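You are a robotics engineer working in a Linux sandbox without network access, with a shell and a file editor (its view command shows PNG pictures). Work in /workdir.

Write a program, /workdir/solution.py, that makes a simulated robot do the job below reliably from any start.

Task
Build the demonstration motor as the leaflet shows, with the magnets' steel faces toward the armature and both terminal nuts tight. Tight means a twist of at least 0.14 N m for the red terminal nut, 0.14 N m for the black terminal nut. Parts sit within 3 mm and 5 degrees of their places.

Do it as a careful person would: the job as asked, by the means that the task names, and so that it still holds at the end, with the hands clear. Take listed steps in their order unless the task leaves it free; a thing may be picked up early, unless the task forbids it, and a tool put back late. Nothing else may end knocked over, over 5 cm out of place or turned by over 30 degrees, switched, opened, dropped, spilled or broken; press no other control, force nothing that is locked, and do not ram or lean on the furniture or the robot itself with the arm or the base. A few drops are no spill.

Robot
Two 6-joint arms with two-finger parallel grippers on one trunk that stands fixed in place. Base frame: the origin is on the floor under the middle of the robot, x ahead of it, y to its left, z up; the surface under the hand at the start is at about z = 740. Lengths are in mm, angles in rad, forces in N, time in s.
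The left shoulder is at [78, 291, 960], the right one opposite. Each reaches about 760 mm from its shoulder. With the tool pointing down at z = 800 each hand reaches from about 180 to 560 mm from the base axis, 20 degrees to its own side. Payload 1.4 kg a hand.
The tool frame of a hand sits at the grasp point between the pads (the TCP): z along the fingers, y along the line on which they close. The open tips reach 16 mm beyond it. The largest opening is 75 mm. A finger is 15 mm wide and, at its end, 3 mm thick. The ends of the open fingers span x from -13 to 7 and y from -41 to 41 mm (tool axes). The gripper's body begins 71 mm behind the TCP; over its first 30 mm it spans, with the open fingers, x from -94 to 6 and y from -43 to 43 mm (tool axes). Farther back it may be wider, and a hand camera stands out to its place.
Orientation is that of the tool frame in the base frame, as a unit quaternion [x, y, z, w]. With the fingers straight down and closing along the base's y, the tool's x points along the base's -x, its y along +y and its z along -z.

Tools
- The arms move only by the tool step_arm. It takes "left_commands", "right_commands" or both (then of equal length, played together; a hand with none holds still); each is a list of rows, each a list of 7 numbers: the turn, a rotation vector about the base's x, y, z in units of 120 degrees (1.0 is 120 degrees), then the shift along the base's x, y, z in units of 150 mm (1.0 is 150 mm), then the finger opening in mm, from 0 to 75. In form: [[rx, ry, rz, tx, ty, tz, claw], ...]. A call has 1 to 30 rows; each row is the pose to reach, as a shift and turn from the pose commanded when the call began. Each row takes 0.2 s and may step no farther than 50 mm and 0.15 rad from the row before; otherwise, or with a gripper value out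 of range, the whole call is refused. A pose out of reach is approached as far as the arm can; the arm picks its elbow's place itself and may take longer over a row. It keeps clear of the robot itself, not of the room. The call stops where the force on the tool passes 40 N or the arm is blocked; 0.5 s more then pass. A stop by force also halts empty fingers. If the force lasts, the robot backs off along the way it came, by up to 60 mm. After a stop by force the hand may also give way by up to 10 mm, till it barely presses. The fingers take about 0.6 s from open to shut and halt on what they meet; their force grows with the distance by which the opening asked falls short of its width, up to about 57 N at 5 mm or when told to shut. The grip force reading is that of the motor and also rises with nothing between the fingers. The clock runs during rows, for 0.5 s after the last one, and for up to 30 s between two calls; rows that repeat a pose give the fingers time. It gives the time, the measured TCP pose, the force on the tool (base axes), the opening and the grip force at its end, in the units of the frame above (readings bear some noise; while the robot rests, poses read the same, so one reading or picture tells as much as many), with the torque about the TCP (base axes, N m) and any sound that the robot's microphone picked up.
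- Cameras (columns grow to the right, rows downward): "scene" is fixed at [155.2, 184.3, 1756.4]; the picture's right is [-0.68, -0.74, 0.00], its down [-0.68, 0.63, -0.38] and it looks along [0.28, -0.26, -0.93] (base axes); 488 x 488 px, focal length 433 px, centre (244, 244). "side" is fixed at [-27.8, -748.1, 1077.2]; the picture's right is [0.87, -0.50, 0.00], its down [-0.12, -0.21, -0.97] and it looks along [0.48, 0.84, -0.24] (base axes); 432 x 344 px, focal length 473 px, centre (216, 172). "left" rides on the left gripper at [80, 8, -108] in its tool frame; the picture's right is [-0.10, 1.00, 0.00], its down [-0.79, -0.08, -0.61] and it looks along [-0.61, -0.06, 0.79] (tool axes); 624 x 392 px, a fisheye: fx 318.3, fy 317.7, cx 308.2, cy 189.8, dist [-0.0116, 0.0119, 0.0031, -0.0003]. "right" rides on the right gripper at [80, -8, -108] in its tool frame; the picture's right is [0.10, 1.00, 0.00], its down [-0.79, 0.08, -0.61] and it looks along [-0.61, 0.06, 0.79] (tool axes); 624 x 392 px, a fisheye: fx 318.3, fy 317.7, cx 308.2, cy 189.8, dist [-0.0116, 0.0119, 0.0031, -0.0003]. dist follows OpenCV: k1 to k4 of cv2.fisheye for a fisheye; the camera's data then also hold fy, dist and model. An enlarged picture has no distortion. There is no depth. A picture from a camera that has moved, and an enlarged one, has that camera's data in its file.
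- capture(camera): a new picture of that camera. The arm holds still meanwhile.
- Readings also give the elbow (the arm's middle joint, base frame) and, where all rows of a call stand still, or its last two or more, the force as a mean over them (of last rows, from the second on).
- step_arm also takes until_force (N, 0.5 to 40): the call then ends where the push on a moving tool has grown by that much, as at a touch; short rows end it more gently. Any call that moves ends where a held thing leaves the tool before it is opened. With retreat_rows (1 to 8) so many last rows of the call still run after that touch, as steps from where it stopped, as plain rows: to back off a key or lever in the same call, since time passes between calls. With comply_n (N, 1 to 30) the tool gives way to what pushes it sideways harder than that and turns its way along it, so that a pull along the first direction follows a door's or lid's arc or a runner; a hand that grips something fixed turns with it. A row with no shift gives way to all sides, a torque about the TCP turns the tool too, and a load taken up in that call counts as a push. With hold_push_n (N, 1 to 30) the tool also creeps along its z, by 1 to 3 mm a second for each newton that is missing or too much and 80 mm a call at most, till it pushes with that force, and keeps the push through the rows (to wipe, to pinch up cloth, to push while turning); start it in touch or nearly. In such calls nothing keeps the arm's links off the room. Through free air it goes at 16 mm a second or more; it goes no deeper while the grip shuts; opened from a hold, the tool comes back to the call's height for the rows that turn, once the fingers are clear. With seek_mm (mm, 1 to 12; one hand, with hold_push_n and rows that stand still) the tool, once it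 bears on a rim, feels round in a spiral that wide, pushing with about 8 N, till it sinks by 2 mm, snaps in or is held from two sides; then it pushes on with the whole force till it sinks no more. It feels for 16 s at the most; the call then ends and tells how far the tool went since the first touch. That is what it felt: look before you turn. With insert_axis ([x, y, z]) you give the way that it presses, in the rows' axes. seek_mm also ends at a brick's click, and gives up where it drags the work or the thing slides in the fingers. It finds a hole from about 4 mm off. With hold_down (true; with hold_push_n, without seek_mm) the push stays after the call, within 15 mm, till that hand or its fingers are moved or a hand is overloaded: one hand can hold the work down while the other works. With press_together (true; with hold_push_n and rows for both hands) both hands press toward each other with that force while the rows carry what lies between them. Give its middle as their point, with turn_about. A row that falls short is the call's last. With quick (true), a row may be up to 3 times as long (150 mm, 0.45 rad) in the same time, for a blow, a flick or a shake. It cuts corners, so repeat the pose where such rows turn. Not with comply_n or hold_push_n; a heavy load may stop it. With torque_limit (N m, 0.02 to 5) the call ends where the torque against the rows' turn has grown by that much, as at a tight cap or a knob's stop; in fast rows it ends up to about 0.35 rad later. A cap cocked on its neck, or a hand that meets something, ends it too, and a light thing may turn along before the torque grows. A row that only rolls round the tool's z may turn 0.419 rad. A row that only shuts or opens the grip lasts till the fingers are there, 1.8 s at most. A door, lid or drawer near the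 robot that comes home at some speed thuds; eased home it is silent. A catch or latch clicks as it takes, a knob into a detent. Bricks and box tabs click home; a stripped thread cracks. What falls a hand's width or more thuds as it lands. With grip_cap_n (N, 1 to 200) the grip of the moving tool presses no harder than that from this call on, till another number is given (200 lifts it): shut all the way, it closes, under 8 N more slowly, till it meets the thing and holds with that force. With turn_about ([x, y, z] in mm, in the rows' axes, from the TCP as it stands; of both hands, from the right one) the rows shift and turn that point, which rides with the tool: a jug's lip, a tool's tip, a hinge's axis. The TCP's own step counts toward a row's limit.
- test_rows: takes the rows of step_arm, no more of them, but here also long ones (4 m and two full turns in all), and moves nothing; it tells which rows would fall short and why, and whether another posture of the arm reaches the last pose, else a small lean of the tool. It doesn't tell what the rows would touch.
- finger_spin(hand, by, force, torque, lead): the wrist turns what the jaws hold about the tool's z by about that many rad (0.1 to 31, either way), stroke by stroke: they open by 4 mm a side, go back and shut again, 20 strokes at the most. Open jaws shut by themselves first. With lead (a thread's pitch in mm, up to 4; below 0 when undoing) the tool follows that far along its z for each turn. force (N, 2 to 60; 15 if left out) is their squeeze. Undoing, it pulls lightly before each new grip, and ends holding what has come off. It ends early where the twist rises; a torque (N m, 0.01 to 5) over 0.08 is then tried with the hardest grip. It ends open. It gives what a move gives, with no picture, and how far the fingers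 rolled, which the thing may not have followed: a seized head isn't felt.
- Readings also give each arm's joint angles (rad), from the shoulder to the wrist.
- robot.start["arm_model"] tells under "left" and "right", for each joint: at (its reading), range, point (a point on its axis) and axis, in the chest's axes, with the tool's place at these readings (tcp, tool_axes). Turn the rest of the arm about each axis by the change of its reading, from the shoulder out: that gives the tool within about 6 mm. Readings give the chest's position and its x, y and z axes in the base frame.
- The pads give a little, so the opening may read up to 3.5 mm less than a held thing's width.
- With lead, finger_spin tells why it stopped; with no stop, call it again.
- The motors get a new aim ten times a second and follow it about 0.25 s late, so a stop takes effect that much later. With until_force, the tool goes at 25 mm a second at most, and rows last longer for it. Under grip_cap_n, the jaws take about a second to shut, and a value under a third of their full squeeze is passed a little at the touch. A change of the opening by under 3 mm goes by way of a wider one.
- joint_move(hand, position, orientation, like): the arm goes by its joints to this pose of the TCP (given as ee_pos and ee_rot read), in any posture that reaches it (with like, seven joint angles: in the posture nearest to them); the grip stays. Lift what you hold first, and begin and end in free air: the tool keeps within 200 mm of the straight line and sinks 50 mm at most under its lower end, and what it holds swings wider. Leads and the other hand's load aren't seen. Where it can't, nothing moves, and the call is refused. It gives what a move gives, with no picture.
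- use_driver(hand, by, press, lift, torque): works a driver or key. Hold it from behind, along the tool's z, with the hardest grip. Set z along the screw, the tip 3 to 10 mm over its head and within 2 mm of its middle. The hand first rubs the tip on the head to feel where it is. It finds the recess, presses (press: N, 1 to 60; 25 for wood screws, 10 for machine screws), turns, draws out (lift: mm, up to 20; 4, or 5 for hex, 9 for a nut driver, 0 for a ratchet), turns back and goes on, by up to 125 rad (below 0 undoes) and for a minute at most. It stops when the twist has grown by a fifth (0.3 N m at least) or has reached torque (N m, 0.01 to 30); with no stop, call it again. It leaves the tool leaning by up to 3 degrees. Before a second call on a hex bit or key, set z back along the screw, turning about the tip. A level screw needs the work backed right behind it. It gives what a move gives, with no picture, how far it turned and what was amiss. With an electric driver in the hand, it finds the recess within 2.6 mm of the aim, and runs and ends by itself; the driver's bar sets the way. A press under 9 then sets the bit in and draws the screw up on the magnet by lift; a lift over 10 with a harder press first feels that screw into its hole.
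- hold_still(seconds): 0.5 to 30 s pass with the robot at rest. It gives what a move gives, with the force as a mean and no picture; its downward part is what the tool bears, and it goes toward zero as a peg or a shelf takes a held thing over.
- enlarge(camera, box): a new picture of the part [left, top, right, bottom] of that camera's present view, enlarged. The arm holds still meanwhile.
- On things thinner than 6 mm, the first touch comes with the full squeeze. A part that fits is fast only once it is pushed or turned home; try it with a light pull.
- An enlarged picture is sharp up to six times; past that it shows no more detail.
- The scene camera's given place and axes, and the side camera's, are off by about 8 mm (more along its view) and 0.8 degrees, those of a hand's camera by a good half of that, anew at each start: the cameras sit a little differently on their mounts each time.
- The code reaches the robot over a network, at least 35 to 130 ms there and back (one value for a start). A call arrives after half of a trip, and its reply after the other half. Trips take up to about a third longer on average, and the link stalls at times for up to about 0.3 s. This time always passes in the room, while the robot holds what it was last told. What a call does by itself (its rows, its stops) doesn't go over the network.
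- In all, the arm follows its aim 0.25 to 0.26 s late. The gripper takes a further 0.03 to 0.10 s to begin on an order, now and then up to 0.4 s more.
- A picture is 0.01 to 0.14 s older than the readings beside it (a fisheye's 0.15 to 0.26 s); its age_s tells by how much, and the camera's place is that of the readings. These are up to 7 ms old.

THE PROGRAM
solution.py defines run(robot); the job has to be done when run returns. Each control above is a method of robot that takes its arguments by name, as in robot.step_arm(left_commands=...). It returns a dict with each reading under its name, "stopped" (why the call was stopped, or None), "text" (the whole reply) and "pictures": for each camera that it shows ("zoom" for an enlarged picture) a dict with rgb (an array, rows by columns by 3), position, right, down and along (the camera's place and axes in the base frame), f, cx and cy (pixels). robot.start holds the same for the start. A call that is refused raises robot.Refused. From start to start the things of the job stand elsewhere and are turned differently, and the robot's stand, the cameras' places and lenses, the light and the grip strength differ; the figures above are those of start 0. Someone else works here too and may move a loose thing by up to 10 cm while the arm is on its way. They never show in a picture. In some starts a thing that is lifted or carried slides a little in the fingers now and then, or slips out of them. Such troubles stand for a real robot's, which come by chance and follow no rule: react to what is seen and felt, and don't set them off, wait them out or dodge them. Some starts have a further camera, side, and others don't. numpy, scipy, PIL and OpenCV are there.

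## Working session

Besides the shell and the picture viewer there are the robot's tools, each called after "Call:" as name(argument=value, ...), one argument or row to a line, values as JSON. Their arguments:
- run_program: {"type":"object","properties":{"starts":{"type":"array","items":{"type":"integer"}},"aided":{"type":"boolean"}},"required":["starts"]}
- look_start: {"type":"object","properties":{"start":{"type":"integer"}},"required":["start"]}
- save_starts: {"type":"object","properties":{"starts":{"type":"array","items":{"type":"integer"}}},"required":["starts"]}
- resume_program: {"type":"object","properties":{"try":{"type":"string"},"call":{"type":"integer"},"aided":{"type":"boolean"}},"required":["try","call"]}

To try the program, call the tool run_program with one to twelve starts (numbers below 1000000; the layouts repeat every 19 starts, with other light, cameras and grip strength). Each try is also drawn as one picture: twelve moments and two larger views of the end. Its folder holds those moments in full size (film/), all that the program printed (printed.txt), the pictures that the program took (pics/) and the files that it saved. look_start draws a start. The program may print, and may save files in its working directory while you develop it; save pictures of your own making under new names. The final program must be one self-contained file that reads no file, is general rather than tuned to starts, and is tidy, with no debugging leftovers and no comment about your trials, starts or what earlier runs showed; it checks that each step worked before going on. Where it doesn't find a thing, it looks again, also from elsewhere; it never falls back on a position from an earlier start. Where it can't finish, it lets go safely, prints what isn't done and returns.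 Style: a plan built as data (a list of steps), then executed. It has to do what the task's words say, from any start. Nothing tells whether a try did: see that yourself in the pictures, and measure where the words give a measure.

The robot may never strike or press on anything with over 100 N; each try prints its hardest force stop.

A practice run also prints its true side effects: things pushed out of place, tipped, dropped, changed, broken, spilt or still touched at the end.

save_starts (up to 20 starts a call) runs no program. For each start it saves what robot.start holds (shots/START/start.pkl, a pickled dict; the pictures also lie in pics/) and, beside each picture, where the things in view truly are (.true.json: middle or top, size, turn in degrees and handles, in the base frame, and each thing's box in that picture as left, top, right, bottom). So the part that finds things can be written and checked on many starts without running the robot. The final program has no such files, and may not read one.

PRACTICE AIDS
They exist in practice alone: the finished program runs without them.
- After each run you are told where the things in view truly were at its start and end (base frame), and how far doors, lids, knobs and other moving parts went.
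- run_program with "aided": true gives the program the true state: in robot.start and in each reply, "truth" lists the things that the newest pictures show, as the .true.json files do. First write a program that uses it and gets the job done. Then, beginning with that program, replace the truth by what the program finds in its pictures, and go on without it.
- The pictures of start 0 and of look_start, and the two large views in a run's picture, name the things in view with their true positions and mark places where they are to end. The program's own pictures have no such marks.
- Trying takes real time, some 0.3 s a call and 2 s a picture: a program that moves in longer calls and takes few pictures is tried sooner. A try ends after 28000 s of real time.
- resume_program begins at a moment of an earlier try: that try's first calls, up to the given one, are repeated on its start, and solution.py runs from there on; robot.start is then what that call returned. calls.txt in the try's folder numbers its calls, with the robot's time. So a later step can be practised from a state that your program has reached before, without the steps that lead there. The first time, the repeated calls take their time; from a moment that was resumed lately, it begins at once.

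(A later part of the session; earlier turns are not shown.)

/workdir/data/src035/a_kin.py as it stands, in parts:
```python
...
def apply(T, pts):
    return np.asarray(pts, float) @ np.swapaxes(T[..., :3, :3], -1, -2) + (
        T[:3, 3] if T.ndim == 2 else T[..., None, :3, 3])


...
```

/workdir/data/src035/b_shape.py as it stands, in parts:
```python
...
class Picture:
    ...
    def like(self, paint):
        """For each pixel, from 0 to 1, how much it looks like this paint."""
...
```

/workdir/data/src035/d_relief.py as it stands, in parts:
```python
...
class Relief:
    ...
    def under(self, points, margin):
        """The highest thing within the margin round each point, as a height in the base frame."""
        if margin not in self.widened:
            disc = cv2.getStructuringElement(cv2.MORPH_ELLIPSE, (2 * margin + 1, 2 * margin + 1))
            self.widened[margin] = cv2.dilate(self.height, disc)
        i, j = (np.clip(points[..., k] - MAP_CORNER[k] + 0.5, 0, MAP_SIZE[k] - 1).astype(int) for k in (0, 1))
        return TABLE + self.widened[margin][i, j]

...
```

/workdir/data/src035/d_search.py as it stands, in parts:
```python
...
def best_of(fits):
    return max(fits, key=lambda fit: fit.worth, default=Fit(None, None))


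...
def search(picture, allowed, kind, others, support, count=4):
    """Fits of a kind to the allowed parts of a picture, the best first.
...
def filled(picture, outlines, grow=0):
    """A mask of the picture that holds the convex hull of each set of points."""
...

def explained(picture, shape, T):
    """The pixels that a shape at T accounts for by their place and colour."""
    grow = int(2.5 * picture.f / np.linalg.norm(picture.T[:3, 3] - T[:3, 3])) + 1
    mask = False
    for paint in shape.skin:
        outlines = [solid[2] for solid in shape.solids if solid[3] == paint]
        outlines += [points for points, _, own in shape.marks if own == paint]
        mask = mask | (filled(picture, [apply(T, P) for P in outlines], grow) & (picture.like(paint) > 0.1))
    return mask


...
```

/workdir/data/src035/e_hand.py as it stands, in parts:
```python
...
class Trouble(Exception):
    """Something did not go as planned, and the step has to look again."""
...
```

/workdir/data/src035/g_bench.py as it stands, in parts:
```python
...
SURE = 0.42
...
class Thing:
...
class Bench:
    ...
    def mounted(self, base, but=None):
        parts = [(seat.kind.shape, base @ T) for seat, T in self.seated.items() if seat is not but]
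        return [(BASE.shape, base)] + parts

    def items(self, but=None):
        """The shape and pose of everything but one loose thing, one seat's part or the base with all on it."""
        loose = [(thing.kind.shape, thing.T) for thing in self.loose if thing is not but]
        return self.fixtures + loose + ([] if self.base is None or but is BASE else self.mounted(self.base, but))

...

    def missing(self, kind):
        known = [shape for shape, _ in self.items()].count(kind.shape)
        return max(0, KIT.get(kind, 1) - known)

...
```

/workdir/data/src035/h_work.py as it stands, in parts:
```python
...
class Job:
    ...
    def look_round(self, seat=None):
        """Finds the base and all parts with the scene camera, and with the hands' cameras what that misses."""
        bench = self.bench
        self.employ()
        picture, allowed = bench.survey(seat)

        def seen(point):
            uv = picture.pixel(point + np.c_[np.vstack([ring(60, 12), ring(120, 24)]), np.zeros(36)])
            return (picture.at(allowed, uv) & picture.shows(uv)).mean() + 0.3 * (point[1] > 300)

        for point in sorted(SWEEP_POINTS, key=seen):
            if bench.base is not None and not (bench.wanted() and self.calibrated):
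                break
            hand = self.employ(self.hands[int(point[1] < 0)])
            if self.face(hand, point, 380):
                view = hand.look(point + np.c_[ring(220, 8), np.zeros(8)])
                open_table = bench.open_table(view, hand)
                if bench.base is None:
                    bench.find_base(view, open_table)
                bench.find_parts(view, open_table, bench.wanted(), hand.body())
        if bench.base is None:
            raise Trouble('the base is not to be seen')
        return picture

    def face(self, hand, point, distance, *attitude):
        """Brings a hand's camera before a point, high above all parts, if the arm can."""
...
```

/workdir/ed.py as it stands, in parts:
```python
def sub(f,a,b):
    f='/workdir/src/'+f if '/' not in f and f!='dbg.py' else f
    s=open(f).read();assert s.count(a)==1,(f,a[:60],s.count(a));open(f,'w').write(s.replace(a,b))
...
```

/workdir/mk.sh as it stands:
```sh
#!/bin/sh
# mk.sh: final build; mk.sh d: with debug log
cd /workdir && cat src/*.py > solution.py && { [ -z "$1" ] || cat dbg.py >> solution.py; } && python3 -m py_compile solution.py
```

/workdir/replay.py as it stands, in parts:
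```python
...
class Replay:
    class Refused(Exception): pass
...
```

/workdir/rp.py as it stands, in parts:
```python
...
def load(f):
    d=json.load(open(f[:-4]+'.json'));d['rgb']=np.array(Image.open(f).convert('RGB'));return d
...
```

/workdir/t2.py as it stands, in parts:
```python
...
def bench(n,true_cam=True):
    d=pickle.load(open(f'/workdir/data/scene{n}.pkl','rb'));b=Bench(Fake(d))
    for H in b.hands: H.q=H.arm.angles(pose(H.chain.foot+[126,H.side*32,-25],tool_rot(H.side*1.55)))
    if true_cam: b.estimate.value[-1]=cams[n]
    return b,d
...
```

```bash
cd /workdir; cat > /tmp/e1.py <<'E'
from ed import *
sub('d_search.py','''def explained(picture, shape, T):''','''def explained(picture, shape, T, likeness=0.1):''')
sub('d_search.py','''(picture.like(paint) > 0.1))''','''(picture.like(paint) > likeness))''')
sub('g_bench.py','''    def missing(self, kind):''','''    def find_on_top(self, picture, kind):
        """Adds a part that has come to rest on top of the seated ones, if the picture shows one."""
        relief = self.relief()
        allowed = filled(picture, [apply(T, shape.corners) for shape, T in self.mounted(self.base)[1:]], 12)
        for shape, T in self.items():
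            allowed &= ~explained(picture, shape, T, 0.5)

        def support(_, point):
            ray = point + np.linspace(0.08, 0, 80)[:, None] * (picture.T[:3, 3] - point)
            tops = relief.under(ray, 2)
            return tops[(ray[:, 2] < tops + 0.5).argmax()], []

        best = best_of(search(picture, allowed, kind, [(shape, T, 0.0) for shape, T in self.items()], support))
        if best.worth > SURE + 0.08:
            self.loose.append(Thing(kind, best.T))

    def missing(self, kind):''')
sub('h_work.py','''            raise Trouble('the base is not to be seen')
''','''            raise Trouble('the base is not to be seen')
        if seat and bench.missing(seat.kind):
            bench.find_on_top(picture, seat.kind)
''')
E
cat ed.py; PYTHONPATH=. python3 /tmp/e1.py; grep -n "class Fit" -A8 src/b_shape.py; sed -n '590,600p;$p' runs/035_start52/calls.txt | cut -c1-150; cat rp.py | head -20
```

```text
def sub(f,a,b):
    f='/workdir/src/'+f if '/' not in f and f!='dbg.py' else f
    s=open(f).read();assert s.count(a)==1,(f,a[:60],s.count(a));open(f,'w').write(s.replace(a,b))
def between(f,a,z,b):
    f='/workdir/src/'+f if '/' not in f and f!='dbg.py' else f
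    s=open(f).read();assert s.count(a)==1,(f,a[:60],s.count(a));i=s.index(a);j=s.index(z,i) if z else len(s);open(f,'w').write(s[:i]+b+s[j:])
285:class Fit:
286-    """A fitted pose T, its covariance, what the pictures alone tell, and the share of edges met."""
287-
288-    def __init__(self, T, cov, info=None, share=0.0, count=0):
289-        self.T, self.cov, self.share, self.count, self.worth = T, cov, share, count, 0.0
290-        self.info = np.zeros((6, 6)) if info is None else info
291-
292-
293-def spread(shift, twist_deg):
590 1115.2 s step_arm
591 1117.0 s step_arm
592 1118.8 s step_arm
593 1120.8 s step_arm
594 1121.1 s enlarge
595 1121.7 s test_rows
596 1127.1 s step_arm
597 1129.2 s step_arm
598 1131.0 s step_arm
599 1131.4 s test_rows
600 1136.8 s step_arm
1063 2017.5 s step_arm
exec(open('/workdir/dev.py').read())
import json
def load(f):
    d=json.load(open(f[:-4]+'.json'));d['rgb']=np.array(Image.open(f).convert('RGB'));return d
def surveys(run):
    fs=sorted(glob.glob(sorted(glob.glob(f'/workdir/runs/{run}*'))[-1]+'/pics/*_zoom.png'))
    fs=[f for f in fs if json.load(open(f[:-4]+'.json'))['position'][2]>1400]
    return [fs[k:k+9] for k in range(0,len(fs),9)]
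class Fake:
    def __init__(s,fs,start): s.start=start;s.t=[load(f) for f in fs]
    def enlarge(s,**k): return dict(pictures=dict(zoom=s.t.pop(0)))
```

```bash
cd /workdir; cat > pre.py <<'E'

# practice harness: rebuilds the program's state from a recorded try, then goes on live
import glob as _gl, os as _os
_run0=run
def run(robot):
    r='/workdir/runs/'+PRE[0];h=open(r+'/replies.pkl','rb');st=_pk.load(h);n=[0]
    z=sorted(_gl.glob(r+'/pics/*_zoom.png'),key=lambda f:int(_os.path.basename(f).split('_')[0]))
    class P:
        start=st;Refused=robot.Refused
        def __getattr__(p,name):
            def call(**k):
                if n[0]>=PRE[1]: return getattr(robot,name)(**k)
                m,x=_pk.load(h);n[0]+=1;assert m==name,(n,m,name)
                if isinstance(x,str): raise robot.Refused(x)
                if m=='enlarge': x['pictures']['zoom']['rgb']=np.array(_Im.open(z.pop(0)).convert('RGB'))
                return x
            return call
    _run0(P())
E
./mk.sh d; cat drop.py pre.py >> solution.py; echo "PRE=('035_start52',596)" >> solution.py; python3 -m py_compile solution.py
```

```text
(no output)
```

Call:
resume_program(
  try="035_start52",
  call=596,
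  aided=true,
)

```text
start 52: the program ran to its end; ended at 1538 s after 220 calls; force stops 0; side effects: none; picture: runs/036_start52/film.png
truly, at the start (base frame, mm): motor base middle [461.0, 32.0, 760.0], turned 67.0 degrees; armature middle [590.0, 315.0, 774.0], turned -90.0 degrees; bearing post middle [470.0, 330.0, 771.0], turned -90.0 degrees; red field magnet middle [597.0, 10.0, 770.0], turned 109.0 degrees; brush holder middle [628.0, -96.0, 762.0], turned 41.0 degrees; bearing post middle [470.0, 270.0, 771.0], turned -90.0 degrees; blue field magnet middle [543.0, -139.0, 770.0], turned -149.0 degrees; brush holder middle [303.0, -100.0, 762.0], turned 180.0 degrees; red terminal nut middle [565.0, -282.0, 747.0], turned 114.0 degrees; black terminal nut middle [549.0, -218.0, 747.0], turned -179.0 degrees
truly, at the end (base frame, mm): motor base middle [357.0, -31.0, 760.0], turned 48.0 degrees; armature middle [357.0, -31.0, 796.0], turned 48.0 degrees; bearing post middle [315.0, -78.0, 777.0], turned 48.0 degrees; red field magnet middle [367.0, -69.0, 783.0], turned 47.0 degrees; brush holder middle [356.0, 15.0, 781.0], turned -132.0 degrees; bearing post middle [400.0, 17.0, 777.0], turned -132.0 degrees; blue field magnet middle [319.0, -26.0, 783.0], turned -132.0 degrees; brush holder middle [404.0, -27.0, 781.0], turned 48.0 degrees; red terminal nut middle [414.0, -37.0, 784.0], turned -116.0 degrees; black terminal nut middle [346.0, 25.0, 784.0], turned 139.0 degrees
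stand a post in the slot by the studs: let go for practice
stand a post in the other slot: the post is not where it was
lay the armature in the posts: let go for practice
stand the blue magnet at S: let go for practice
put a brush holder on the minus stud: let go for practice
put a brush holder on the plus stud: let go for practice
screw the black nut tight on the minus stud: let go for practice
screw the red nut tight on the plus stud: let go for practice
screw the red nut tight on the plus stud: something is in the way of the right hand
```

```bash
cd /workdir; grep -n "" runs/036_start52/log.txt | sed -n '225,300p' | grep -v "sweep" | sed 's/array//g; s/  */ /g' | cut -c1-190; cat src/e_hand.py
```

```text
225: TESTDROP black nut row 19/22 at [359.5 11.9 841.1] c 595
226:screw the black nut tight on the minus stud: let go for practice
227: survey v122 c609 base (([355.7, -25.3]), 49) ['redt 569,-273'] wanted ['black nut']
228: truth [([366.0, 6.0, 783.0], -133.0, 90)]
237: part v131 w0.73 s0.81 n58 (([367.9, 7.5, 782. ]), ([-2. , 0.2, 0.7, -0.1, 4. , -0. ]))
238: held v132 w1.88 s0.88 n41 [-0.6 -0.1 0.2 -0. -0.1 0. ] op18.4 0.88 0.88 0.88
239: took black nut right z[ 0.4 -0.4 -0.8] w19.6 op18.4 cost3.8 final True slack[-1.5 -0.1 1.3 -0. 0.1 0. ] t1262
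240: held v133 w1.92 s0.92 n39 [ 0.5 -0.1 -0.8 -0. 0.2 0.1] op18.4 0.92 0.92 0.92
241: base v134 w0.70 s0.75 n212 [-0.8 0.7 1.2 0.3 0.3 -0.1]
242: held v135 w1.91 s0.91 n39 [ 0.1 -0.1 -0.1 0. 0.1 -0. ] op18.4 0.91 0.91 0.91
243: base v136 w0.68 s0.76 n235 [0.3 0.8 0.7 0.3 0.3 0.2]
244: ins lean[12. 0.] at[ 1.9 -2.4] rot[-1.1 -1.3 0.2] sunk1.1
245: ins lean[12. 0.] at[ 3.5 -2.4] rot[-1. -1.5 0.2] sunk1.2
246: OFFER black nut [12. 0.] False
247: held v137 w1.87 s0.87 n39 [ 0.1 0. -0.2 -0. -0. 0. ] op18.4 0.87 0.89 0.89
248: base v138 w0.63 s0.77 n232 [ 0.2 -0.9 0.9 0.4 0.3 -0.1]
249: ins lean[8.5 8.5] at[ 1.9 -1.1] rot[-1.5 -1.1 0.5] sunk1.3
250: ins lean[8.5 8.5] at[ 2.9 -1.7] rot[-1.3 -1.6 0.4] sunk1.1
251: OFFER black nut [8.5 8.5] False
252: down err [-1. -0.9 3.9]
253: held v139 w1.79 s0.79 n39 [ 0. -0. -0. 0. 0. -0.] op18.4 0.79 0.77 0.79
254: base v140 w0.61 s0.72 n243 [0.7 0.6 0.2 0.6 0. 0.1]
255: ins lean[-12. 0.] at[ 7.3 -0. ] rot[-1.5 -1.2 0.2] sunk0.0
256: ins lean[-12. 0.] at[ 5.6 -1.3] rot[-1.3 -1.6 0.3] sunk0.0
257: OFFER black nut [-12. 0.] False
258: down err [-0.3 -0.1 4.6]
259: held v141 w1.82 s0.82 n38 [-0.1 -0. 0. 0. 0. 0. ] op18.4 0.82 0.82 0.82
260: base v142 w0.67 s0.74 n225 [-0.7 0. -0.2 0.5 0.2 -0.3]
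261: ins lean[-8.5 -8.5] at[ 1.2 -2.3] rot[-0.3 -0.1 -0.7] sunk4.8
262: ins lean[-8.5 -8.5] at[ 1.1 -1.7] rot[-0.5 -0.3 -0.1] sunk5.2
263: OFFER black nut [-8.5 -8.5] True
264: base v143 w0.68 s0.75 n147 [0.1 0.4 1.2 0.4 0.2 0.3]
265: seat v144 w0.80 s0.85 n100 ('black', ([ 0. , -0.6, -0.6, -0.2, -0.2, 0.1]), True, [np.float64(0.8), np.float64(0.8), np.float64(0.8), np.float64(0.8), np.float64(0.27)])
266:== screw the red nut tight on the plus stud c687 t1339 cpu158
267: part v145 w0.83 s0.87 n82 (([ 569.3, -274. , 739.9]), ([ 0.3, -1.5, 0. , -0.1, 0.1, 0.3]))
268: held v146 w1.69 s0.69 n53 [ 0. -0. 0.1 0. -0. 0. ] op18.7 0.69 0.64 0.60 0.53 0.47 0.14 0.10
269: took red nut right z[ 0. -0. -1.] w19.6 op18.7 cost0.5 final True slack[ 0.9 -0. 0.8 0. 0.4 0. ] t1356
270: TESTDROP red nut row 4/9 at [ 495.1 -131.1 812.1] c 698
271:screw the red nut tight on the plus stud: let go for practice
272: survey v147 c712 base (([355.7, -25.2]), 49) ['redt 518,-172'] wanted []
273: truth [([518.0, -181.0, 747.0], -44.0, 180)]
274: part v148 w0.72 s0.80 n135 (([ 520.1, -170.9, 754. ]), ([ 1.8, -0.7, 14. , 179.9, 0.2, -0.1]))
275: part v149 w0.61 s0.90 n128 (([ 520.4, -173.5, 753.8]), ([-1.6, 2.1, 0.2, 0. , -0.2, 0.3]))
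276: held v150 w1.93 s0.93 n91 [ 0.2 -0.1 -0.2 -0. 0. 0. ] op18.5 0.93 0.92 0.91
277: took red nut right z[ 0. 0.8 -0.6] w19.6 op18.5 cost12.5 final False slack[ 0.9 -0.1 0. -0. 0.3 0. ] t1394
278: put_down
279: held v151 w1.82 s0.82 n91 [-0. -0. -0. 0. -0.1 -0. ] op18.5 0.82 0.87 0.89
280: down err [ 2.2 0.4 14.8]
281:screw the red nut tight on the plus stud: something is in the way of the right hand
282: held v152 w1.82 s0.82 n91 [-0. 0. 0. 0. -0. -0.] op18.5 0.82 0.82 0.87
283: put_down
284: held v153 w1.93 s0.93 n91 [ 0. -0. -0. 0. 0. -0.] op18.5 0.93 0.91 0.91
285: survey v154 c754 base (([355.1, -25.3]), 49) ['redt 491,89 lying'] wanted []
286: truth [([496.0, 80.0, 747.0], -49.0, 180)]
287: part v155 w0.69 s0.86 n128 (([492.1, 89.4, 753.7]), ([ 0.9, 0.5, 0.3, 0.1, -0.1, -0.2]))
288: held v156 w1.94 s0.94 n59 [ 0.9 0.1 0.4 0.1 -0. -0.1] op18.9 0.94 0.94 0.94
289: took red nut left z[ 0.7 -0.3 -0.6] w19.6 op18.9 cost12.1 final False slack[-0.9 0.1 1.2 0.1 -0.3 -0.1] t1443
290: put_down
291: held v157 w1.91 s0.91 n59 [-0.1 -0. 0.1 0. -0.1 -0. ] op18.9 0.91 0.91 0.91
292: part v158 w0.76 s0.83 n57 (([287. , 222.6, 750.5]), ([-6.4, 2.9, 2.4, 0.1, 0.2, -0. ]))
293: held v159 w1.89 s0.89 n39 [-0.7 -0. -0.5 0. 0.1 -0. ] op18.5 0.89 0.91 0.91
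294: took red nut left z[ 0. 0.6 -0.8] w19.6 op18.5 cost3.4 final True slack[-0.5 -0. -1.1 0. -0.1 -0. ] t1475
295: held v160 w1.94 s0.94 n39 [ 0.5 0. -0.8 -0. 0.3 0.1] op18.5 0.94 0.97 0.97
296: base v161 w0.70 s0.74 n119 [-0.3 -1.7 0.6 -0. 0. 0.2]
297: held v162 w1.96 s0.96 n39 [ 0.2 0. -0.3 0. 0. -0. ] op18.5 0.96 0.96 0.96
298: base v163 w0.60 s0.71 n178 [ 1.5 1.3 1.2 -0. -0.2 0.1]
299: ins lean[-12. 0.] at[ 0.1 -3.6] rot[-1.2 0.7 -0.3] sunk1.7
300: ins lean[-12. 0.] at[-0.9 -5.2] rot[-1. 0.7 0. ] sunk0.0


# ----------------------------------------------------------------------------
# One arm with its gripper and camera
# ----------------------------------------------------------------------------

class Trouble(Exception):
    """Something did not go as planned, and the step has to look again."""


class OutOfReach(Trouble):
    """The arm cannot go where it was meant to."""


PARKING = ((126, 32, -25), (150, 38, -20), (170, 40, -15), (200, 50, -10), (240, 60, 0))


class Hand:
    def __init__(self, robot, name, estimate):
        self.robot, self.name = robot, name
        self.side = 1 if name == 'left' else -1
        self.chain = Chain(robot.start['arm_model'][name], np.array(robot.start['chest position']))
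        self.read(robot.start)
        self.aim, self.claw, self.parked, self.failures = self.reading, 75.0, False, []
        mount = inv(self.reading) @ Picture(robot.start['pictures'][name]).told
        self.arm = TrueArm(estimate, self.chain, mount)

    def read(self, reply):
        def get(what):
            return np.array(reply[f'{self.name}_{what}'], float)
        self.reading = pose(get('ee_pos'), Rotation.from_quat(get('ee_rot')).as_matrix())
        self.q = self.chain.inverse(self.reading)[0]
        self.opening, self.moment = float(get('opening')), get('moment')
        return reply

    @property
    def tool(self):
        """Where the tool truly is."""
        return self.arm.tool(self.q)

    @property
    def camera(self):
        return self.tool @ self.arm.est.value[self.arm.mount]

    def body(self):
        """The gripper's shapes where they hide things from a camera."""
        tool = self.tool
        return [(PALM, tool, 2.0)] + [(finger, tool @ pose((0, side * self.opening / 2, 0)), 1.3)
                                      for side, finger in FINGERS.items()]

    def outlines(self):
        """Sets of points whose hulls hold the gripper and the links."""
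        chain, frames = self.chain, self.chain.frames(self.q)
        joints = [apply(frames[j], chain.points[j]) for j in range(1, 5)]
        ball = 60.0 * np.vstack([np.eye(3), -np.eye(3), unit(np.mgrid[-1:2:2, -1:2:2, -1:2:2].reshape(3, -1).T)])
        links = [np.vstack([a + ball, b + ball]) for a, b in zip(joints, joints[1:])]
        return links + [(apply(self.tool, gripper(0, 75))[:, None] + 0.3 * ball).reshape(-1, 3)]

    def rows(self, path, claws):
        rows, last = [], np.zeros(3)
        for P, claw in zip(path, claws):
            twist = turn_of(P[:3, :3] @ self.aim[:3, :3].T)
            last = min(twist, twist - 2 * np.pi * unit(twist), key=lambda v: np.linalg.norm(v - last))
            rows.append(np.r_[last / np.radians(120), (P - self.aim)[:3, 3] / 150, min(claw, 75)].tolist())
        return {f'{self.name}_commands': rows}

    def play(self, path, claws=None, **options):
        """Sends motor poses as rows, and tells whether they ran to their end without meeting a torque limit.

        self.aim follows the pose that the robot was last told."""
        steps, last = [], self.aim
        for P, claw in zip(path, [self.claw] * len(path) if claws is None else claws):
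            step = gap(last, P)
            count = int(max(np.linalg.norm(step[:3]) / 48, np.linalg.norm(step[3:]) / 0.147)) + 1
            steps += [(last @ nudge(step * (k + 1) / count), claw) for k in range(count)]
            last = P
        self.parked = False
        for first in range(0, len(steps), 30):
            reply = self.read(self.robot.step_arm(**self.rows(*zip(*steps[first:first + 30])), **options))
            self.aim, self.claw = steps[first:first + 30][-1]
            if reply['stopped']:
                self.aim = self.reading
                if 'torque grew' in reply['stopped']:
                    return False
                raise Trouble(reply['stopped'])
        return True

    def motor(self, T):
        return self.chain.forward(self.arm.angles(T))

    def follow(self, path, **options):
        """Goes through these true poses, one to a row."""
        return self.play([self.motor(T) for T in path], **options)

    def paced(self, path, step=38.0):
        """Rows from the present aim along a dense path of motor poses, with gentle ends."""
        path = [self.aim] + list(path)
        steps = np.array([gap(A, B) for A, B in zip(path, path[1:])])
        cost = np.maximum(np.linalg.norm(steps[:, :3], axis=1) / step, np.linalg.norm(steps[:, 3:], axis=1) / 0.125)
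        along = np.r_[0, np.cumsum(cost + 1e-9)]
        count = int(np.ceil(along[-1])) + 1
        pace = np.minimum(1.0, 0.5 * np.minimum(np.arange(1, count + 1), np.arange(count, 0, -1)))
        rows = []
        for s in np.cumsum(pace) / pace.sum() * along[-1]:
            k = min(np.searchsorted(along, s) - 1, len(steps) - 1)
            rows.append(path[k] @ nudge(steps[k] * (s - along[k]) / (along[k + 1] - along[k])))
        return rows

    def slide(self, *path, step=25.0):
        """Goes straight from one true pose to the next."""
        rows = self.paced([self.motor(T) for T in path], step)
        self.play(rows + rows[-1:])

    def descend(self, T, heights, step=4.0):
        """Comes down to T by way of these heights above it, making up at each for how the arm trails."""
        trim = np.zeros(3)
        for height in heights:
            self.slide(pose(trim) @ backed(T, height), step=step)
            miss = backed(T, height)[:3, 3] - self.tool[:3, 3]
            trim += np.clip(miss, -8, 8)
        if np.linalg.norm(miss) > 10:
            self.failures.append(T)
            raise Trouble(f'something is in the way of the {self.name} hand')
        return trim

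    def bend(self, angles, **options):
        """Goes through these motor angles, one set to a row."""
        return self.play([self.chain.forward(q) for q in angles], **options)

    def lag(self):
        return self.chain.inverse(self.aim)[0] - self.q

    def raised(self, q, height):
        """Motor angles with the tool higher: straight up as far as the arm reaches, then from the shoulder."""
        if height <= 0:
            return q
        steps = np.linspace(0, height, 12)
        poses = np.repeat(self.chain.forward(q)[None], len(steps), 0)
        poses[:, 2, 3] += steps
        angles, room = self.chain.inverse(poses)
        k = int(np.cumprod(room[1:] > min(0.06, room[0]) - 1e-3).sum())
        q = angles[k] if k else q.copy()
        q[1] -= (height - steps[k]) / abs(self.chain.jacobian(q)[2, 1])
        return q

    def rise(self, height, step=12.0):
        q = self.chain.inverse(self.aim)[0]
        self.play(self.paced([self.chain.forward(self.raised(q, h)) for h in np.linspace(0, height, 6)[1:]], step))

    def route(self, q0, q1, points, relief, margin=14, headroom=18):
        """Motor angles from q0 to q1 that lift these points of the tool over what stands on the table."""
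        line = [q0 + s * (q1 - q0) for s in np.linspace(0, 1, 31)]
        lift, path = np.zeros(len(line)), line
        for _ in range(3):
            tools = np.array([self.arm.tool(q) for q in path])
            need = ndimage.maximum_filter1d(lift + headroom - relief.clearance(apply(tools, points), margin), 3)
            need = np.minimum(np.maximum.accumulate(need), np.maximum.accumulate(need[::-1])[::-1])
            if (need < lift + 2).all():
                break
            lift = np.clip(np.maximum(lift, need), 0, 160)
            path = [self.raised(q, h) for q, h in zip(line, lift)]
        up = [self.raised(q0, h) for h in np.linspace(0, lift[0], 6)[1:-1]]
        down = [self.raised(q1, h) for h in np.linspace(lift[-1], 0, 6)[1:]]
        return up + path + down

    def way_to(self, T, relief, points, then=()):
        """Rows to the true pose T over whatever is in the way, if the arm can follow them and go on to then."""
        path = self.route(self.chain.inverse(self.aim)[0], self.arm.angles(T), points, relief)
        rows = self.paced([self.chain.forward(q) for q in path])
        tested = [rows[int(k)] for k in np.linspace(0, len(rows) - 1, min(len(rows), 30 - len(then)))]
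        tested += [self.motor(P) for P in then]
        if 'every row is in reach' not in self.robot.test_rows(**self.rows(tested, [self.claw] * len(tested)))['text']:
            self.failures.append(T)
            raise OutOfReach(f'the {self.name} arm does not reach there')
        return rows

    def travel(self, T, relief, claw=None, load=np.zeros((0, 3)), then=()):
        """Goes to a true pose. An empty hand in free air rests close to its aim, which a stop may have shifted."""
        claw = self.claw if claw is None else claw
        rows = self.way_to(T, relief, np.vstack([gripper(0, min(75, max(claw, self.opening))), load]), then)
        rows += rows[-1:] * 2
        self.play(rows, [self.claw if k < 3 < len(rows) - 4 else claw for k in range(len(rows))])
        shift, twist = np.linalg.norm(gap(self.aim, self.reading).reshape(2, 3), axis=1)
        if shift > 28 or (not len(load) and (shift > 6.5 or twist > 0.026)):
            self.aim = self.reading
        if shift > 28:
            self.failures.append(T)
            raise OutOfReach(f'the {self.name} arm fell short')

    def park(self, relief):
        """Tucks the hand in beside its shoulder, out of the way of the other arm and of the scene camera."""
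        for x, y, z in PARKING:
            with suppress(OutOfReach):
                if not self.parked:
                    self.travel(pose(self.chain.foot + [x, self.side * y, z], tool_rot(self.side * 1.55)), relief)
                    self.parked = True

    def shut(self, force=200):
        self.play([self.aim] * 4, [0.0] * 4, grip_cap_n=force)

    def release(self, play):
        """Takes the strain off the arm, and opens the fingers by so much."""
        claw = min(75.0, self.opening + play)
        self.play([self.reading] * 6, [self.claw] * 3 + [claw] * 3)

    def vantage(self, point, distance, relief, yaw=0.0, lean=0.25, roll=0.0):
        """A pose within reach and clear of things, from which the hand's camera faces a point."""
        ahead = unit((point - self.chain.foot) * [1, 1, 0])
        rot = tool_rot(np.arctan2(ahead[1], ahead[0]) + yaw, lean, roll)
        place = point - rot @ (distance * unit([-0.45, 0, 1]) + self.arm.est.value[self.arm.mount][:3, 3])
        shifts = [(back, up) for back in range(-60, 260, 10) for up in range(-40, 100, 10)]
        poses = np.array([pose(place - back * ahead + up * UP, rot) for back, up in shifts])
        good = (self.arm.room(poses)[1] > 0.08) & (relief.clearance(apply(poses, gripper(0, 75)), 30) > 15)
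        return poses[np.where(good, np.linalg.norm(shifts, axis=1), np.inf).argmin()] if good.any() else None

    def look(self, points, border=12):
        """An enlarged picture of these points from the hand's camera."""
        rays = apply(inv(self.camera), points)
        angle = np.arctan2(np.linalg.norm(rays[:, :2], axis=1), rays[:, 2])
        data = self.robot.start['pictures'][self.name]
        uv = unit(rays[:, :2]) * angle[:, None] * data['f'] + [data['cx'], data['cy']]
        picture = enlarged(self.robot, self.name, uv, border, 330)
        picture.T = self.camera
        return picture


def enlarged(robot, camera, uv, border, widest):
    """An enlarged picture of a square around these pixels of the camera."""
    first = robot.start['pictures'][camera]['rgb']
    size = np.array(np.shape(first)[1::-1])
    low, high = np.clip(uv.min(0), 0, size), np.clip(uv.max(0), 0, size)
    width = int(np.clip((high - low).max() + 2 * border, size[0] / 6, widest))
    corner = np.clip((low + high - width) / 2, 0, size - width).astype(int)
    box = [int(v) for v in (*corner, *corner + width)]
    return Picture(robot.enlarge(camera=camera, box=box)['pictures']['zoom'], white_balance(first))


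def mosaic(robot, count=3):
    """The scene camera's whole view, put together from enlarged pieces of equal exposure."""
    first = robot.start['pictures']['scene']['rgb']
    rows, columns = np.shape(first)[:2]
    du, dv = (columns - 2) // count, (rows - 2) // count
    boxes = [[i * du, j * dv, (i + 1) * du + 2, (j + 1) * dv + 2] for j in range(count) for i in range(count)]
    pieces = [robot.enlarge(camera='scene', box=box)['pictures']['zoom'] for box in boxes]
    corners = np.rint([(pieces[0]['cy'] - p['cy'], pieces[0]['cx'] - p['cx']) for p in pieces]).astype(int)
    whole = np.zeros((*(corners[-1] + np.shape(pieces[-1]['rgb'])[:2]), 3), np.float32)
    for piece, (j, i) in zip(pieces, corners):
        rgb = np.asarray(piece['rgb'], np.float32) + 0.01
        patch = whole[j:j + rgb.shape[0], i:i + rgb.shape[1]]
        shared = patch > 0
        patch[:] = rgb * (patch[shared].sum() / rgb[shared].sum() if shared.any() else 1.0)
    return Picture(dict(pieces[0], rgb=whole), white_balance(first))


class Load:
    """A part in a hand; grip is the tool's pose in the part's frame."""

    def __init__(self, hand, kind, grip):
        self.hand, self.kind, self.grip, self.width = hand, kind, grip, hand.opening
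        self.cov = self.at_pads((1.2, 0.7, 0.8), 0.5)

    @property
    def T(self):
        return self.hand.tool @ inv(self.grip)

    def at_pads(self, shift, twist_deg):
        """A covariance of the part's pose that is given in the tool's axes, about the middle of the pads."""
        return carried(spread(shift, twist_deg), pose((0, 0, -10)) @ inv(self.grip))

    def points(self):
        return apply(inv(self.grip), self.kind.shape.p[::5])

    def is_held(self):
        return self.hand.claw == 0 and self.hand.opening > max(3.0, 0.4 * self.width)

    def refit(self, picture, others):
        """Measures how the part sits between the fingers, where it may have slid; tells whether it is seen."""
        if not self.is_held():
            raise Trouble(f'the {self.kind.name} has left the fingers')
        shape, others, tool = self.kind.shape, self.hand.body() + others, self.hand.tool
        down = tool[:3, :3] @ unit(-tool[2, :3] * [1, 0, 1])

        def fitted(T, cov):
            return fit_edges(picture, shape, T, cov, others)

        fit = fitted(self.T, self.cov)
        slid = max((fitted(pose(way * down) @ self.T, self.at_pads((3.0, 0.7, 3.0), (0.5, 6.0, 0.5)))
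                    for way in ((0, -6, 6, 12, 18, 24) if fit.share < 0.72 else (0, 5))), key=lambda fit: fit.share)
        if slid.share > fit.share + 0.14:
            fit = fitted(slid.T, self.at_pads((1.2, 0.7, 1.2), (0.5, 3.0, 0.5)))
        if fit.share > 0.4:
            self.grip, self.cov = inv(fit.T) @ tool, fit.cov + self.at_pads(0.15, 0.15)
        return fit.share > 0.4
```

```bash
cd /workdir; ./mk.sh; rm -f data/nut52.pkl; cp -r src data/src037; cp solution.py data/final037.py; wc -l solution.py; awk 'length>120' solution.py | wc -l; grep -n -i "debug\|open(\|truth\|TODO\|trial\|practice" solution.py; head -30 solution.py; md5sum solution.py; df -h /workdir | tail -1
```

```text
2513 solution.py
0
"""Builds the demonstration motor of the leaflet.

The parts are found by fitting edge models to enlarged pictures, and the arms are calibrated against the motor's base.
Each part is then picked, measured in the fingers, felt into its seat and looked at. PLAN, at the end, lists the steps.
"""
from contextlib import suppress

import numpy as np
import cv2
from scipy import ndimage
from scipy.spatial.transform import Rotation

HANDS = ('left', 'right')
TABLE = 740.0
UP = np.array([0.0, 0.0, 1.0])


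# ----------------------------------------------------------------------------
# Rigid poses (4 x 4 matrices, mm)
# ----------------------------------------------------------------------------

def pose(p=(0, 0, 0), rot=None):
    T = np.eye(4)
    T[:3, 3] = p
    if rot is not None:
        T[:3, :3] = rot
    return T


def turn(v):
5f4a9d37a2501346088ccde947d7db71  solution.py
/dev/vda        252G  5.3G   76G   7% /
```

Call:
run_program(
  starts=[69,70,71,72,73,74,75,76],
)

```text
start 69: the program ran to its end; ended at 1157 s after 539 calls; force stops 0; side effects: none; picture: runs/037_start69/film.png
truly, at the start (base frame, mm): motor base middle [375.0, -62.0, 760.0], turned -24.0 degrees; armature middle [590.0, 115.0, 774.0], turned -90.0 degrees; bearing post middle [470.0, 130.0, 771.0], turned -90.0 degrees; red field magnet middle [331.0, -513.0, 770.0], turned 46.0 degrees; brush holder middle [573.0, -176.0, 762.0], turned -144.0 degrees; bearing post middle [470.0, 70.0, 771.0], turned -90.0 degrees; blue field magnet middle [614.0, -398.0, 770.0], turned 16.0 degrees; brush holder middle [293.0, -432.0, 762.0], turned -145.0 degrees; red terminal nut middle [362.0, -228.0, 747.0], turned -178.0 degrees; black terminal nut middle [610.0, -242.0, 747.0], turned 121.0 degrees
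truly, at the end (base frame, mm): motor base middle [347.0, -68.0, 760.0], turned 32.0 degrees; armature middle [347.0, -68.0, 796.0], turned 32.0 degrees; bearing post middle [293.0, -102.0, 777.0], turned -148.0 degrees; red field magnet middle [345.0, -107.0, 783.0], turned 33.0 degrees; brush holder middle [359.0, -23.0, 781.0], turned -147.0 degrees; bearing post middle [401.0, -34.0, 777.0], turned -148.0 degrees; blue field magnet middle [311.0, -53.0, 783.0], turned -148.0 degrees; brush holder middle [392.0, -77.0, 781.0], turned 32.0 degrees; red terminal nut middle [400.0, -89.0, 779.0], turned -158.0 degrees; black terminal nut middle [351.0, -11.0, 779.0], turned -167.0 degrees
The motor is built and both nuts are tight.

start 70: the program ran to its end; ended at 1323 s after 632 calls; force stops 0; side effects: none; picture: runs/037_start70/film.png
truly, at the start (base frame, mm): motor base middle [502.0, 43.0, 760.0], turned -107.0 degrees; armature middle [640.0, 265.0, 774.0], turned -90.0 degrees; bearing post middle [520.0, 280.0, 771.0], turned -90.0 degrees; red field magnet middle [687.0, -149.0, 770.0], turned 33.0 degrees; brush holder middle [530.0, -164.0, 762.0], turned 35.0 degrees; bearing post middle [520.0, 220.0, 771.0], turned -90.0 degrees; blue field magnet middle [391.0, -302.0, 770.0], turned -32.0 degrees; brush holder middle [702.0, -331.0, 762.0], turned -80.0 degrees; red terminal nut middle [469.0, -131.0, 747.0], turned -162.0 degrees; black terminal nut middle [625.0, 24.0, 747.0], turned -79.0 degrees
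truly, at the end (base frame, mm): motor base middle [374.0, 44.0, 760.0], turned -144.0 degrees; armature middle [373.0, 43.0, 796.0], turned -144.0 degrees; bearing post middle [322.0, 6.0, 777.0], turned -145.0 degrees; red field magnet middle [373.0, 82.0, 783.0], turned -145.0 degrees; brush holder middle [364.0, -2.0, 781.0], turned 36.0 degrees; bearing post middle [426.0, 81.0, 777.0], turned -145.0 degrees; blue field magnet middle [410.0, 30.0, 783.0], turned 35.0 degrees; brush holder middle [327.0, 49.0, 781.0], turned -144.0 degrees; red terminal nut middle [319.0, 61.0, 779.0], turned -175.0 degrees; black terminal nut middle [373.0, -14.0, 779.0], turned -78.0 degrees
lay the armature in the posts: stopped in row 9 (left hand): the held thing left the tool; the commanded pose is now the measured one
lay the armature in the posts: stopped in row 10 (left hand): the held thing left the tool; the commanded pose is now the measured one
The motor is built and both nuts are tight.

start 71: the program ran to its end; ended at 1558 s after 744 calls; force stops 0; side effects: none; picture: runs/037_start71/film.png
truly, at the start (base frame, mm): motor base middle [461.0, 32.0, 760.0], turned 67.0 degrees; armature middle [590.0, 315.0, 774.0], turned -90.0 degrees; bearing post middle [470.0, 330.0, 771.0], turned -90.0 degrees; red field magnet middle [597.0, 9.0, 770.0], turned 109.0 degrees; brush holder middle [628.0, -97.0, 762.0], turned 41.0 degrees; bearing post middle [470.0, 270.0, 771.0], turned -90.0 degrees; blue field magnet middle [542.0, -139.0, 770.0], turned -149.0 degrees; brush holder middle [303.0, -100.0, 762.0], turned 180.0 degrees; red terminal nut middle [565.0, -283.0, 747.0], turned 113.0 degrees; black terminal nut middle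 [549.0, -218.0, 747.0], turned -179.0 degrees
truly, at the end (base frame, mm): motor base middle [358.0, -1.0, 760.0], turned 66.0 degrees; armature middle [358.0, 0.0, 796.0], turned 66.0 degrees; bearing post middle [332.0, -60.0, 777.0], turned -114.0 degrees; red field magnet middle [378.0, -34.0, 783.0], turned 66.0 degrees; brush holder middle [401.0, 17.0, 781.0], turned 66.0 degrees; bearing post middle [384.0, 57.0, 777.0], turned -114.0 degrees; blue field magnet middle [320.0, -8.0, 783.0], turned -114.0 degrees; brush holder middle [343.0, 43.0, 781.0], turned -114.0 degrees; red terminal nut middle [414.0, 11.0, 779.0], turned 108.0 degrees; black terminal nut middle [330.0, 48.0, 779.0], turned -128.0 degrees
set the base within reach: the brush holder has left the fingers
set the base within reach: stopped in row 1 (right hand): the held thing left the tool; the commanded pose is now the measured one
screw the black nut tight on the minus stud: the black nut is not where it was
screw the red nut tight on the plus stud: stopped in row 4 (left hand): the held thing left the tool; the commanded pose is now the measured one
screw the red nut tight on the plus stud: the fingers did not close on the nut as they should
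screw the red nut tight on the plus stud: the fingers did not close on the nut as they should
screw the red nut tight on the plus stud: stopped in row 3 (left hand): the held thing left the tool; the commanded pose is now the measured one
The motor is built and both nuts are tight.

start 72: the program ran to its end; ended at 1267 s after 592 calls; force stops 0; side effects: none; picture: runs/037_start72/film.png
truly, at the start (base frame, mm): motor base middle [542.0, -58.0, 760.0], turned -132.0 degrees; armature middle [590.0, 315.0, 774.0], turned -90.0 degrees; bearing post middle [470.0, 330.0, 771.0], turned -90.0 degrees; red field magnet middle [666.0, -318.0, 770.0], turned -112.0 degrees; brush holder middle [564.0, 146.0, 762.0], turned -140.0 degrees; bearing post middle [470.0, 270.0, 771.0], turned -90.0 degrees; blue field magnet middle [360.0, 53.0, 770.0], turned 83.0 degrees; brush holder middle [495.0, 107.0, 762.0], turned 77.0 degrees; red terminal nut middle [539.0, -249.0, 747.0], turned 168.0 degrees; black terminal nut middle [539.0, -361.0, 747.0], turned 50.0 degrees
truly, at the end (base frame, mm): motor base middle [355.0, -3.0, 760.0], turned -74.0 degrees; armature middle [355.0, -3.0, 796.0], turned -74.0 degrees; bearing post middle [373.0, -64.0, 777.0], turned -73.0 degrees; red field magnet middle [319.0, 9.0, 783.0], turned -74.0 degrees; brush holder middle [334.0, -44.0, 781.0], turned -74.0 degrees; bearing post middle [337.0, 58.0, 777.0], turned -74.0 degrees; blue field magnet middle [380.0, 27.0, 783.0], turned 106.0 degrees; brush holder middle [396.0, -27.0, 781.0], turned 106.0 degrees; red terminal nut middle [321.0, -49.0, 779.0], turned -35.0 degrees; black terminal nut middle [409.0, -23.0, 779.0], turned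 67.0 degrees
The motor is built and both nuts are tight.

start 73: the program ran to its end; ended at 1232 s after 575 calls; force stops 0; side effects: none; picture: runs/037_start73/film.png
truly, at the start (base frame, mm): motor base middle [499.0, -24.0, 760.0], turned -98.0 degrees; armature middle [590.0, 215.0, 774.0], turned -90.0 degrees; bearing post middle [470.0, 230.0, 771.0], turned -90.0 degrees; red field magnet middle [468.0, -246.0, 770.0], turned -27.0 degrees; brush holder middle [618.0, -189.0, 762.0], turned 123.0 degrees; bearing post middle [470.0, 170.0, 771.0], turned -90.0 degrees; blue field magnet middle [397.0, -288.0, 770.0], turned -105.0 degrees; brush holder middle [605.0, -315.0, 762.0], turned 57.0 degrees; red terminal nut middle [405.0, -231.0, 747.0], turned 42.0 degrees; black terminal nut middle [313.0, -45.0, 747.0], turned -85.0 degrees
truly, at the end (base frame, mm): motor base middle [354.0, 26.0, 760.0], turned -139.0 degrees; armature middle [353.0, 25.0, 796.0], turned -140.0 degrees; bearing post middle [402.0, 68.0, 777.0], turned -139.0 degrees; red field magnet middle [350.0, 65.0, 783.0], turned -139.0 degrees; brush holder middle [349.0, -20.0, 781.0], turned 41.0 degrees; bearing post middle [305.0, -15.0, 777.0], turned -139.0 degrees; blue field magnet middle [391.0, 16.0, 783.0], turned 41.0 degrees; brush holder middle [307.0, 28.0, 781.0], turned -139.0 degrees; red terminal nut middle [298.0, 39.0, 779.0], turned 22.0 degrees; black terminal nut middle [358.0, -31.0, 779.0], turned -136.0 degrees
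The motor is built and both nuts are tight.

start 74: the program ran to its end; ended at 1435 s after 633 calls; force stops 0; side effects: none; picture: runs/037_start74/film.png
truly, at the start (base frame, mm): motor base middle [397.0, -19.0, 760.0], turned 26.0 degrees; armature middle [590.0, 215.0, 774.0], turned -90.0 degrees; bearing post middle [470.0, 230.0, 771.0], turned -90.0 degrees; red field magnet middle [405.0, -311.0, 770.0], turned 69.0 degrees; brush holder middle [535.0, -190.0, 762.0], turned -19.0 degrees; bearing post middle [470.0, 170.0, 771.0], turned -90.0 degrees; blue field magnet middle [543.0, 37.0, 770.0], turned -68.0 degrees; brush holder middle [399.0, -384.0, 762.0], turned 114.0 degrees; red terminal nut middle [652.0, -306.0, 747.0], turned -127.0 degrees; black terminal nut middle [616.0, -185.0, 747.0], turned 108.0 degrees
truly, at the end (base frame, mm): motor base middle [358.0, -28.0, 760.0], turned 26.0 degrees; armature middle [359.0, -27.0, 796.0], turned 26.0 degrees; bearing post middle [416.0, 0.0, 777.0], turned -154.0 degrees; red field magnet middle [353.0, -66.0, 783.0], turned 26.0 degrees; brush holder middle [403.0, -41.0, 781.0], turned 25.0 degrees; bearing post middle [301.0, -56.0, 777.0], turned -154.0 degrees; blue field magnet middle [324.0, -9.0, 783.0], turned -153.0 degrees; brush holder middle [374.0, 16.0, 781.0], turned -154.0 degrees; red terminal nut middle [409.0, -54.0, 779.0], turned -57.0 degrees; black terminal nut middle [368.0, 28.0, 779.0], turned 89.0 degrees
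stand the blue magnet at S: the blue magnet does not go into its seat
The motor is built and both nuts are tight.

start 75: the program ran to its end; ended at 1317 s after 589 calls; force stops 0; side effects: none; picture: runs/037_start75/film.png
truly, at the start (base frame, mm): motor base middle [542.0, 89.0, 760.0], turned 73.0 degrees; armature middle [590.0, 315.0, 774.0], turned -90.0 degrees; bearing post middle [470.0, 330.0, 771.0], turned -90.0 degrees; red field magnet middle [543.0, -283.0, 770.0], turned 109.0 degrees; brush holder middle [607.0, -293.0, 762.0], turned 83.0 degrees; bearing post middle [470.0, 270.0, 771.0], turned -90.0 degrees; blue field magnet middle [548.0, -80.0, 770.0], turned 70.0 degrees; brush holder middle [442.0, -86.0, 762.0], turned 81.0 degrees; red terminal nut middle [389.0, 140.0, 747.0], turned 144.0 degrees; black terminal nut middle [410.0, -204.0, 747.0], turned 19.0 degrees
truly, at the end (base frame, mm): motor base middle [367.0, -17.0, 760.0], turned 37.0 degrees; armature middle [366.0, -18.0, 796.0], turned 37.0 degrees; bearing post middle [418.0, 21.0, 777.0], turned -143.0 degrees; red field magnet middle [368.0, -56.0, 783.0], turned 37.0 degrees; brush holder middle [413.0, -22.0, 781.0], turned 37.0 degrees; bearing post middle [316.0, -55.0, 777.0], turned -143.0 degrees; blue field magnet middle [330.0, -5.0, 783.0], turned -143.0 degrees; brush holder middle [375.0, 29.0, 781.0], turned -143.0 degrees; red terminal nut middle [421.0, -33.0, 779.0], turned -85.0 degrees; black terminal nut middle [366.0, 40.0, 779.0], turned 155.0 degrees
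The motor is built and both nuts are tight.

start 76: the program ran to its end; ended at 1102 s after 724 calls; force stops 0; side effects: none; picture: runs/037_start76/film.png
truly, at the start (base frame, mm): motor base middle [561.0, 96.0, 760.0], turned -69.0 degrees; armature middle [590.0, 315.0, 774.0], turned -90.0 degrees; bearing post middle [470.0, 330.0, 771.0], turned -90.0 degrees; red field magnet middle [376.0, 15.0, 770.0], turned 122.0 degrees; brush holder middle [555.0, -93.0, 762.0], turned 37.0 degrees; bearing post middle [470.0, 270.0, 771.0], turned -90.0 degrees; blue field magnet middle [311.0, -224.0, 770.0], turned 67.0 degrees; brush holder middle [436.0, -347.0, 762.0], turned 60.0 degrees; red terminal nut middle [459.0, -134.0, 747.0], turned 143.0 degrees; black terminal nut middle [601.0, -83.0, 747.0], turned -3.0 degrees
truly, at the end (base frame, mm): motor base middle [356.0, -24.0, 760.0], turned -107.0 degrees; armature middle [357.0, -23.0, 796.0], turned -107.0 degrees; bearing post middle [375.0, 38.0, 777.0], turned -107.0 degrees; red field magnet middle [332.0, 7.0, 783.0], turned -107.0 degrees; brush holder middle [503.0, -37.0, 762.0], turned 22.0 degrees; bearing post middle [338.0, -85.0, 777.0], turned -107.0 degrees; blue field magnet middle [394.0, -12.0, 783.0], turned 73.0 degrees; brush holder middle [376.0, -65.0, 781.0], turned 73.0 degrees; red terminal nut middle [459.0, -134.0, 747.0], turned 143.0 degrees; black terminal nut middle [601.0, -83.0, 747.0], turned -3.0 degrees
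stand the blue magnet at S: the blue magnet has slid too far in the fingers
stand the red magnet at N: the red magnet has slid too far in the fingers
stand the red magnet at N: stopped in row 7 (left hand): the held thing left the tool; the commanded pose is now the measured one
put a brush holder on the plus stud: the brush holder has slid too far in the fingers
put a brush holder on the plus stud: the brush holder has slid too far in the fingers
put a brush holder on the plus stud: the brush holder has slid too far in the fingers
put a brush holder on the plus stud: the brush holder has slid too far in the fingers
put a brush holder on the plus stud: the brush holder has slid too far in the fingers
put a brush holder on the plus stud: the brush holder has slid too far in the fingers
put a brush holder on the plus stud: the brush holder has slid too far in the fingers
put a brush holder on the plus stud: the brush holder has slid too far in the fingers
put a brush holder on the plus stud: the brush holder has slid too far in the fingers
put a brush holder on the plus stud: the brush holder has slid too far in the fingers
Not done: put a brush holder on the plus stud; screw the black nut tight on the minus stud; screw the red nut tight on the plus stud; see that the loose-fitting parts are still home; take the hands clear
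```

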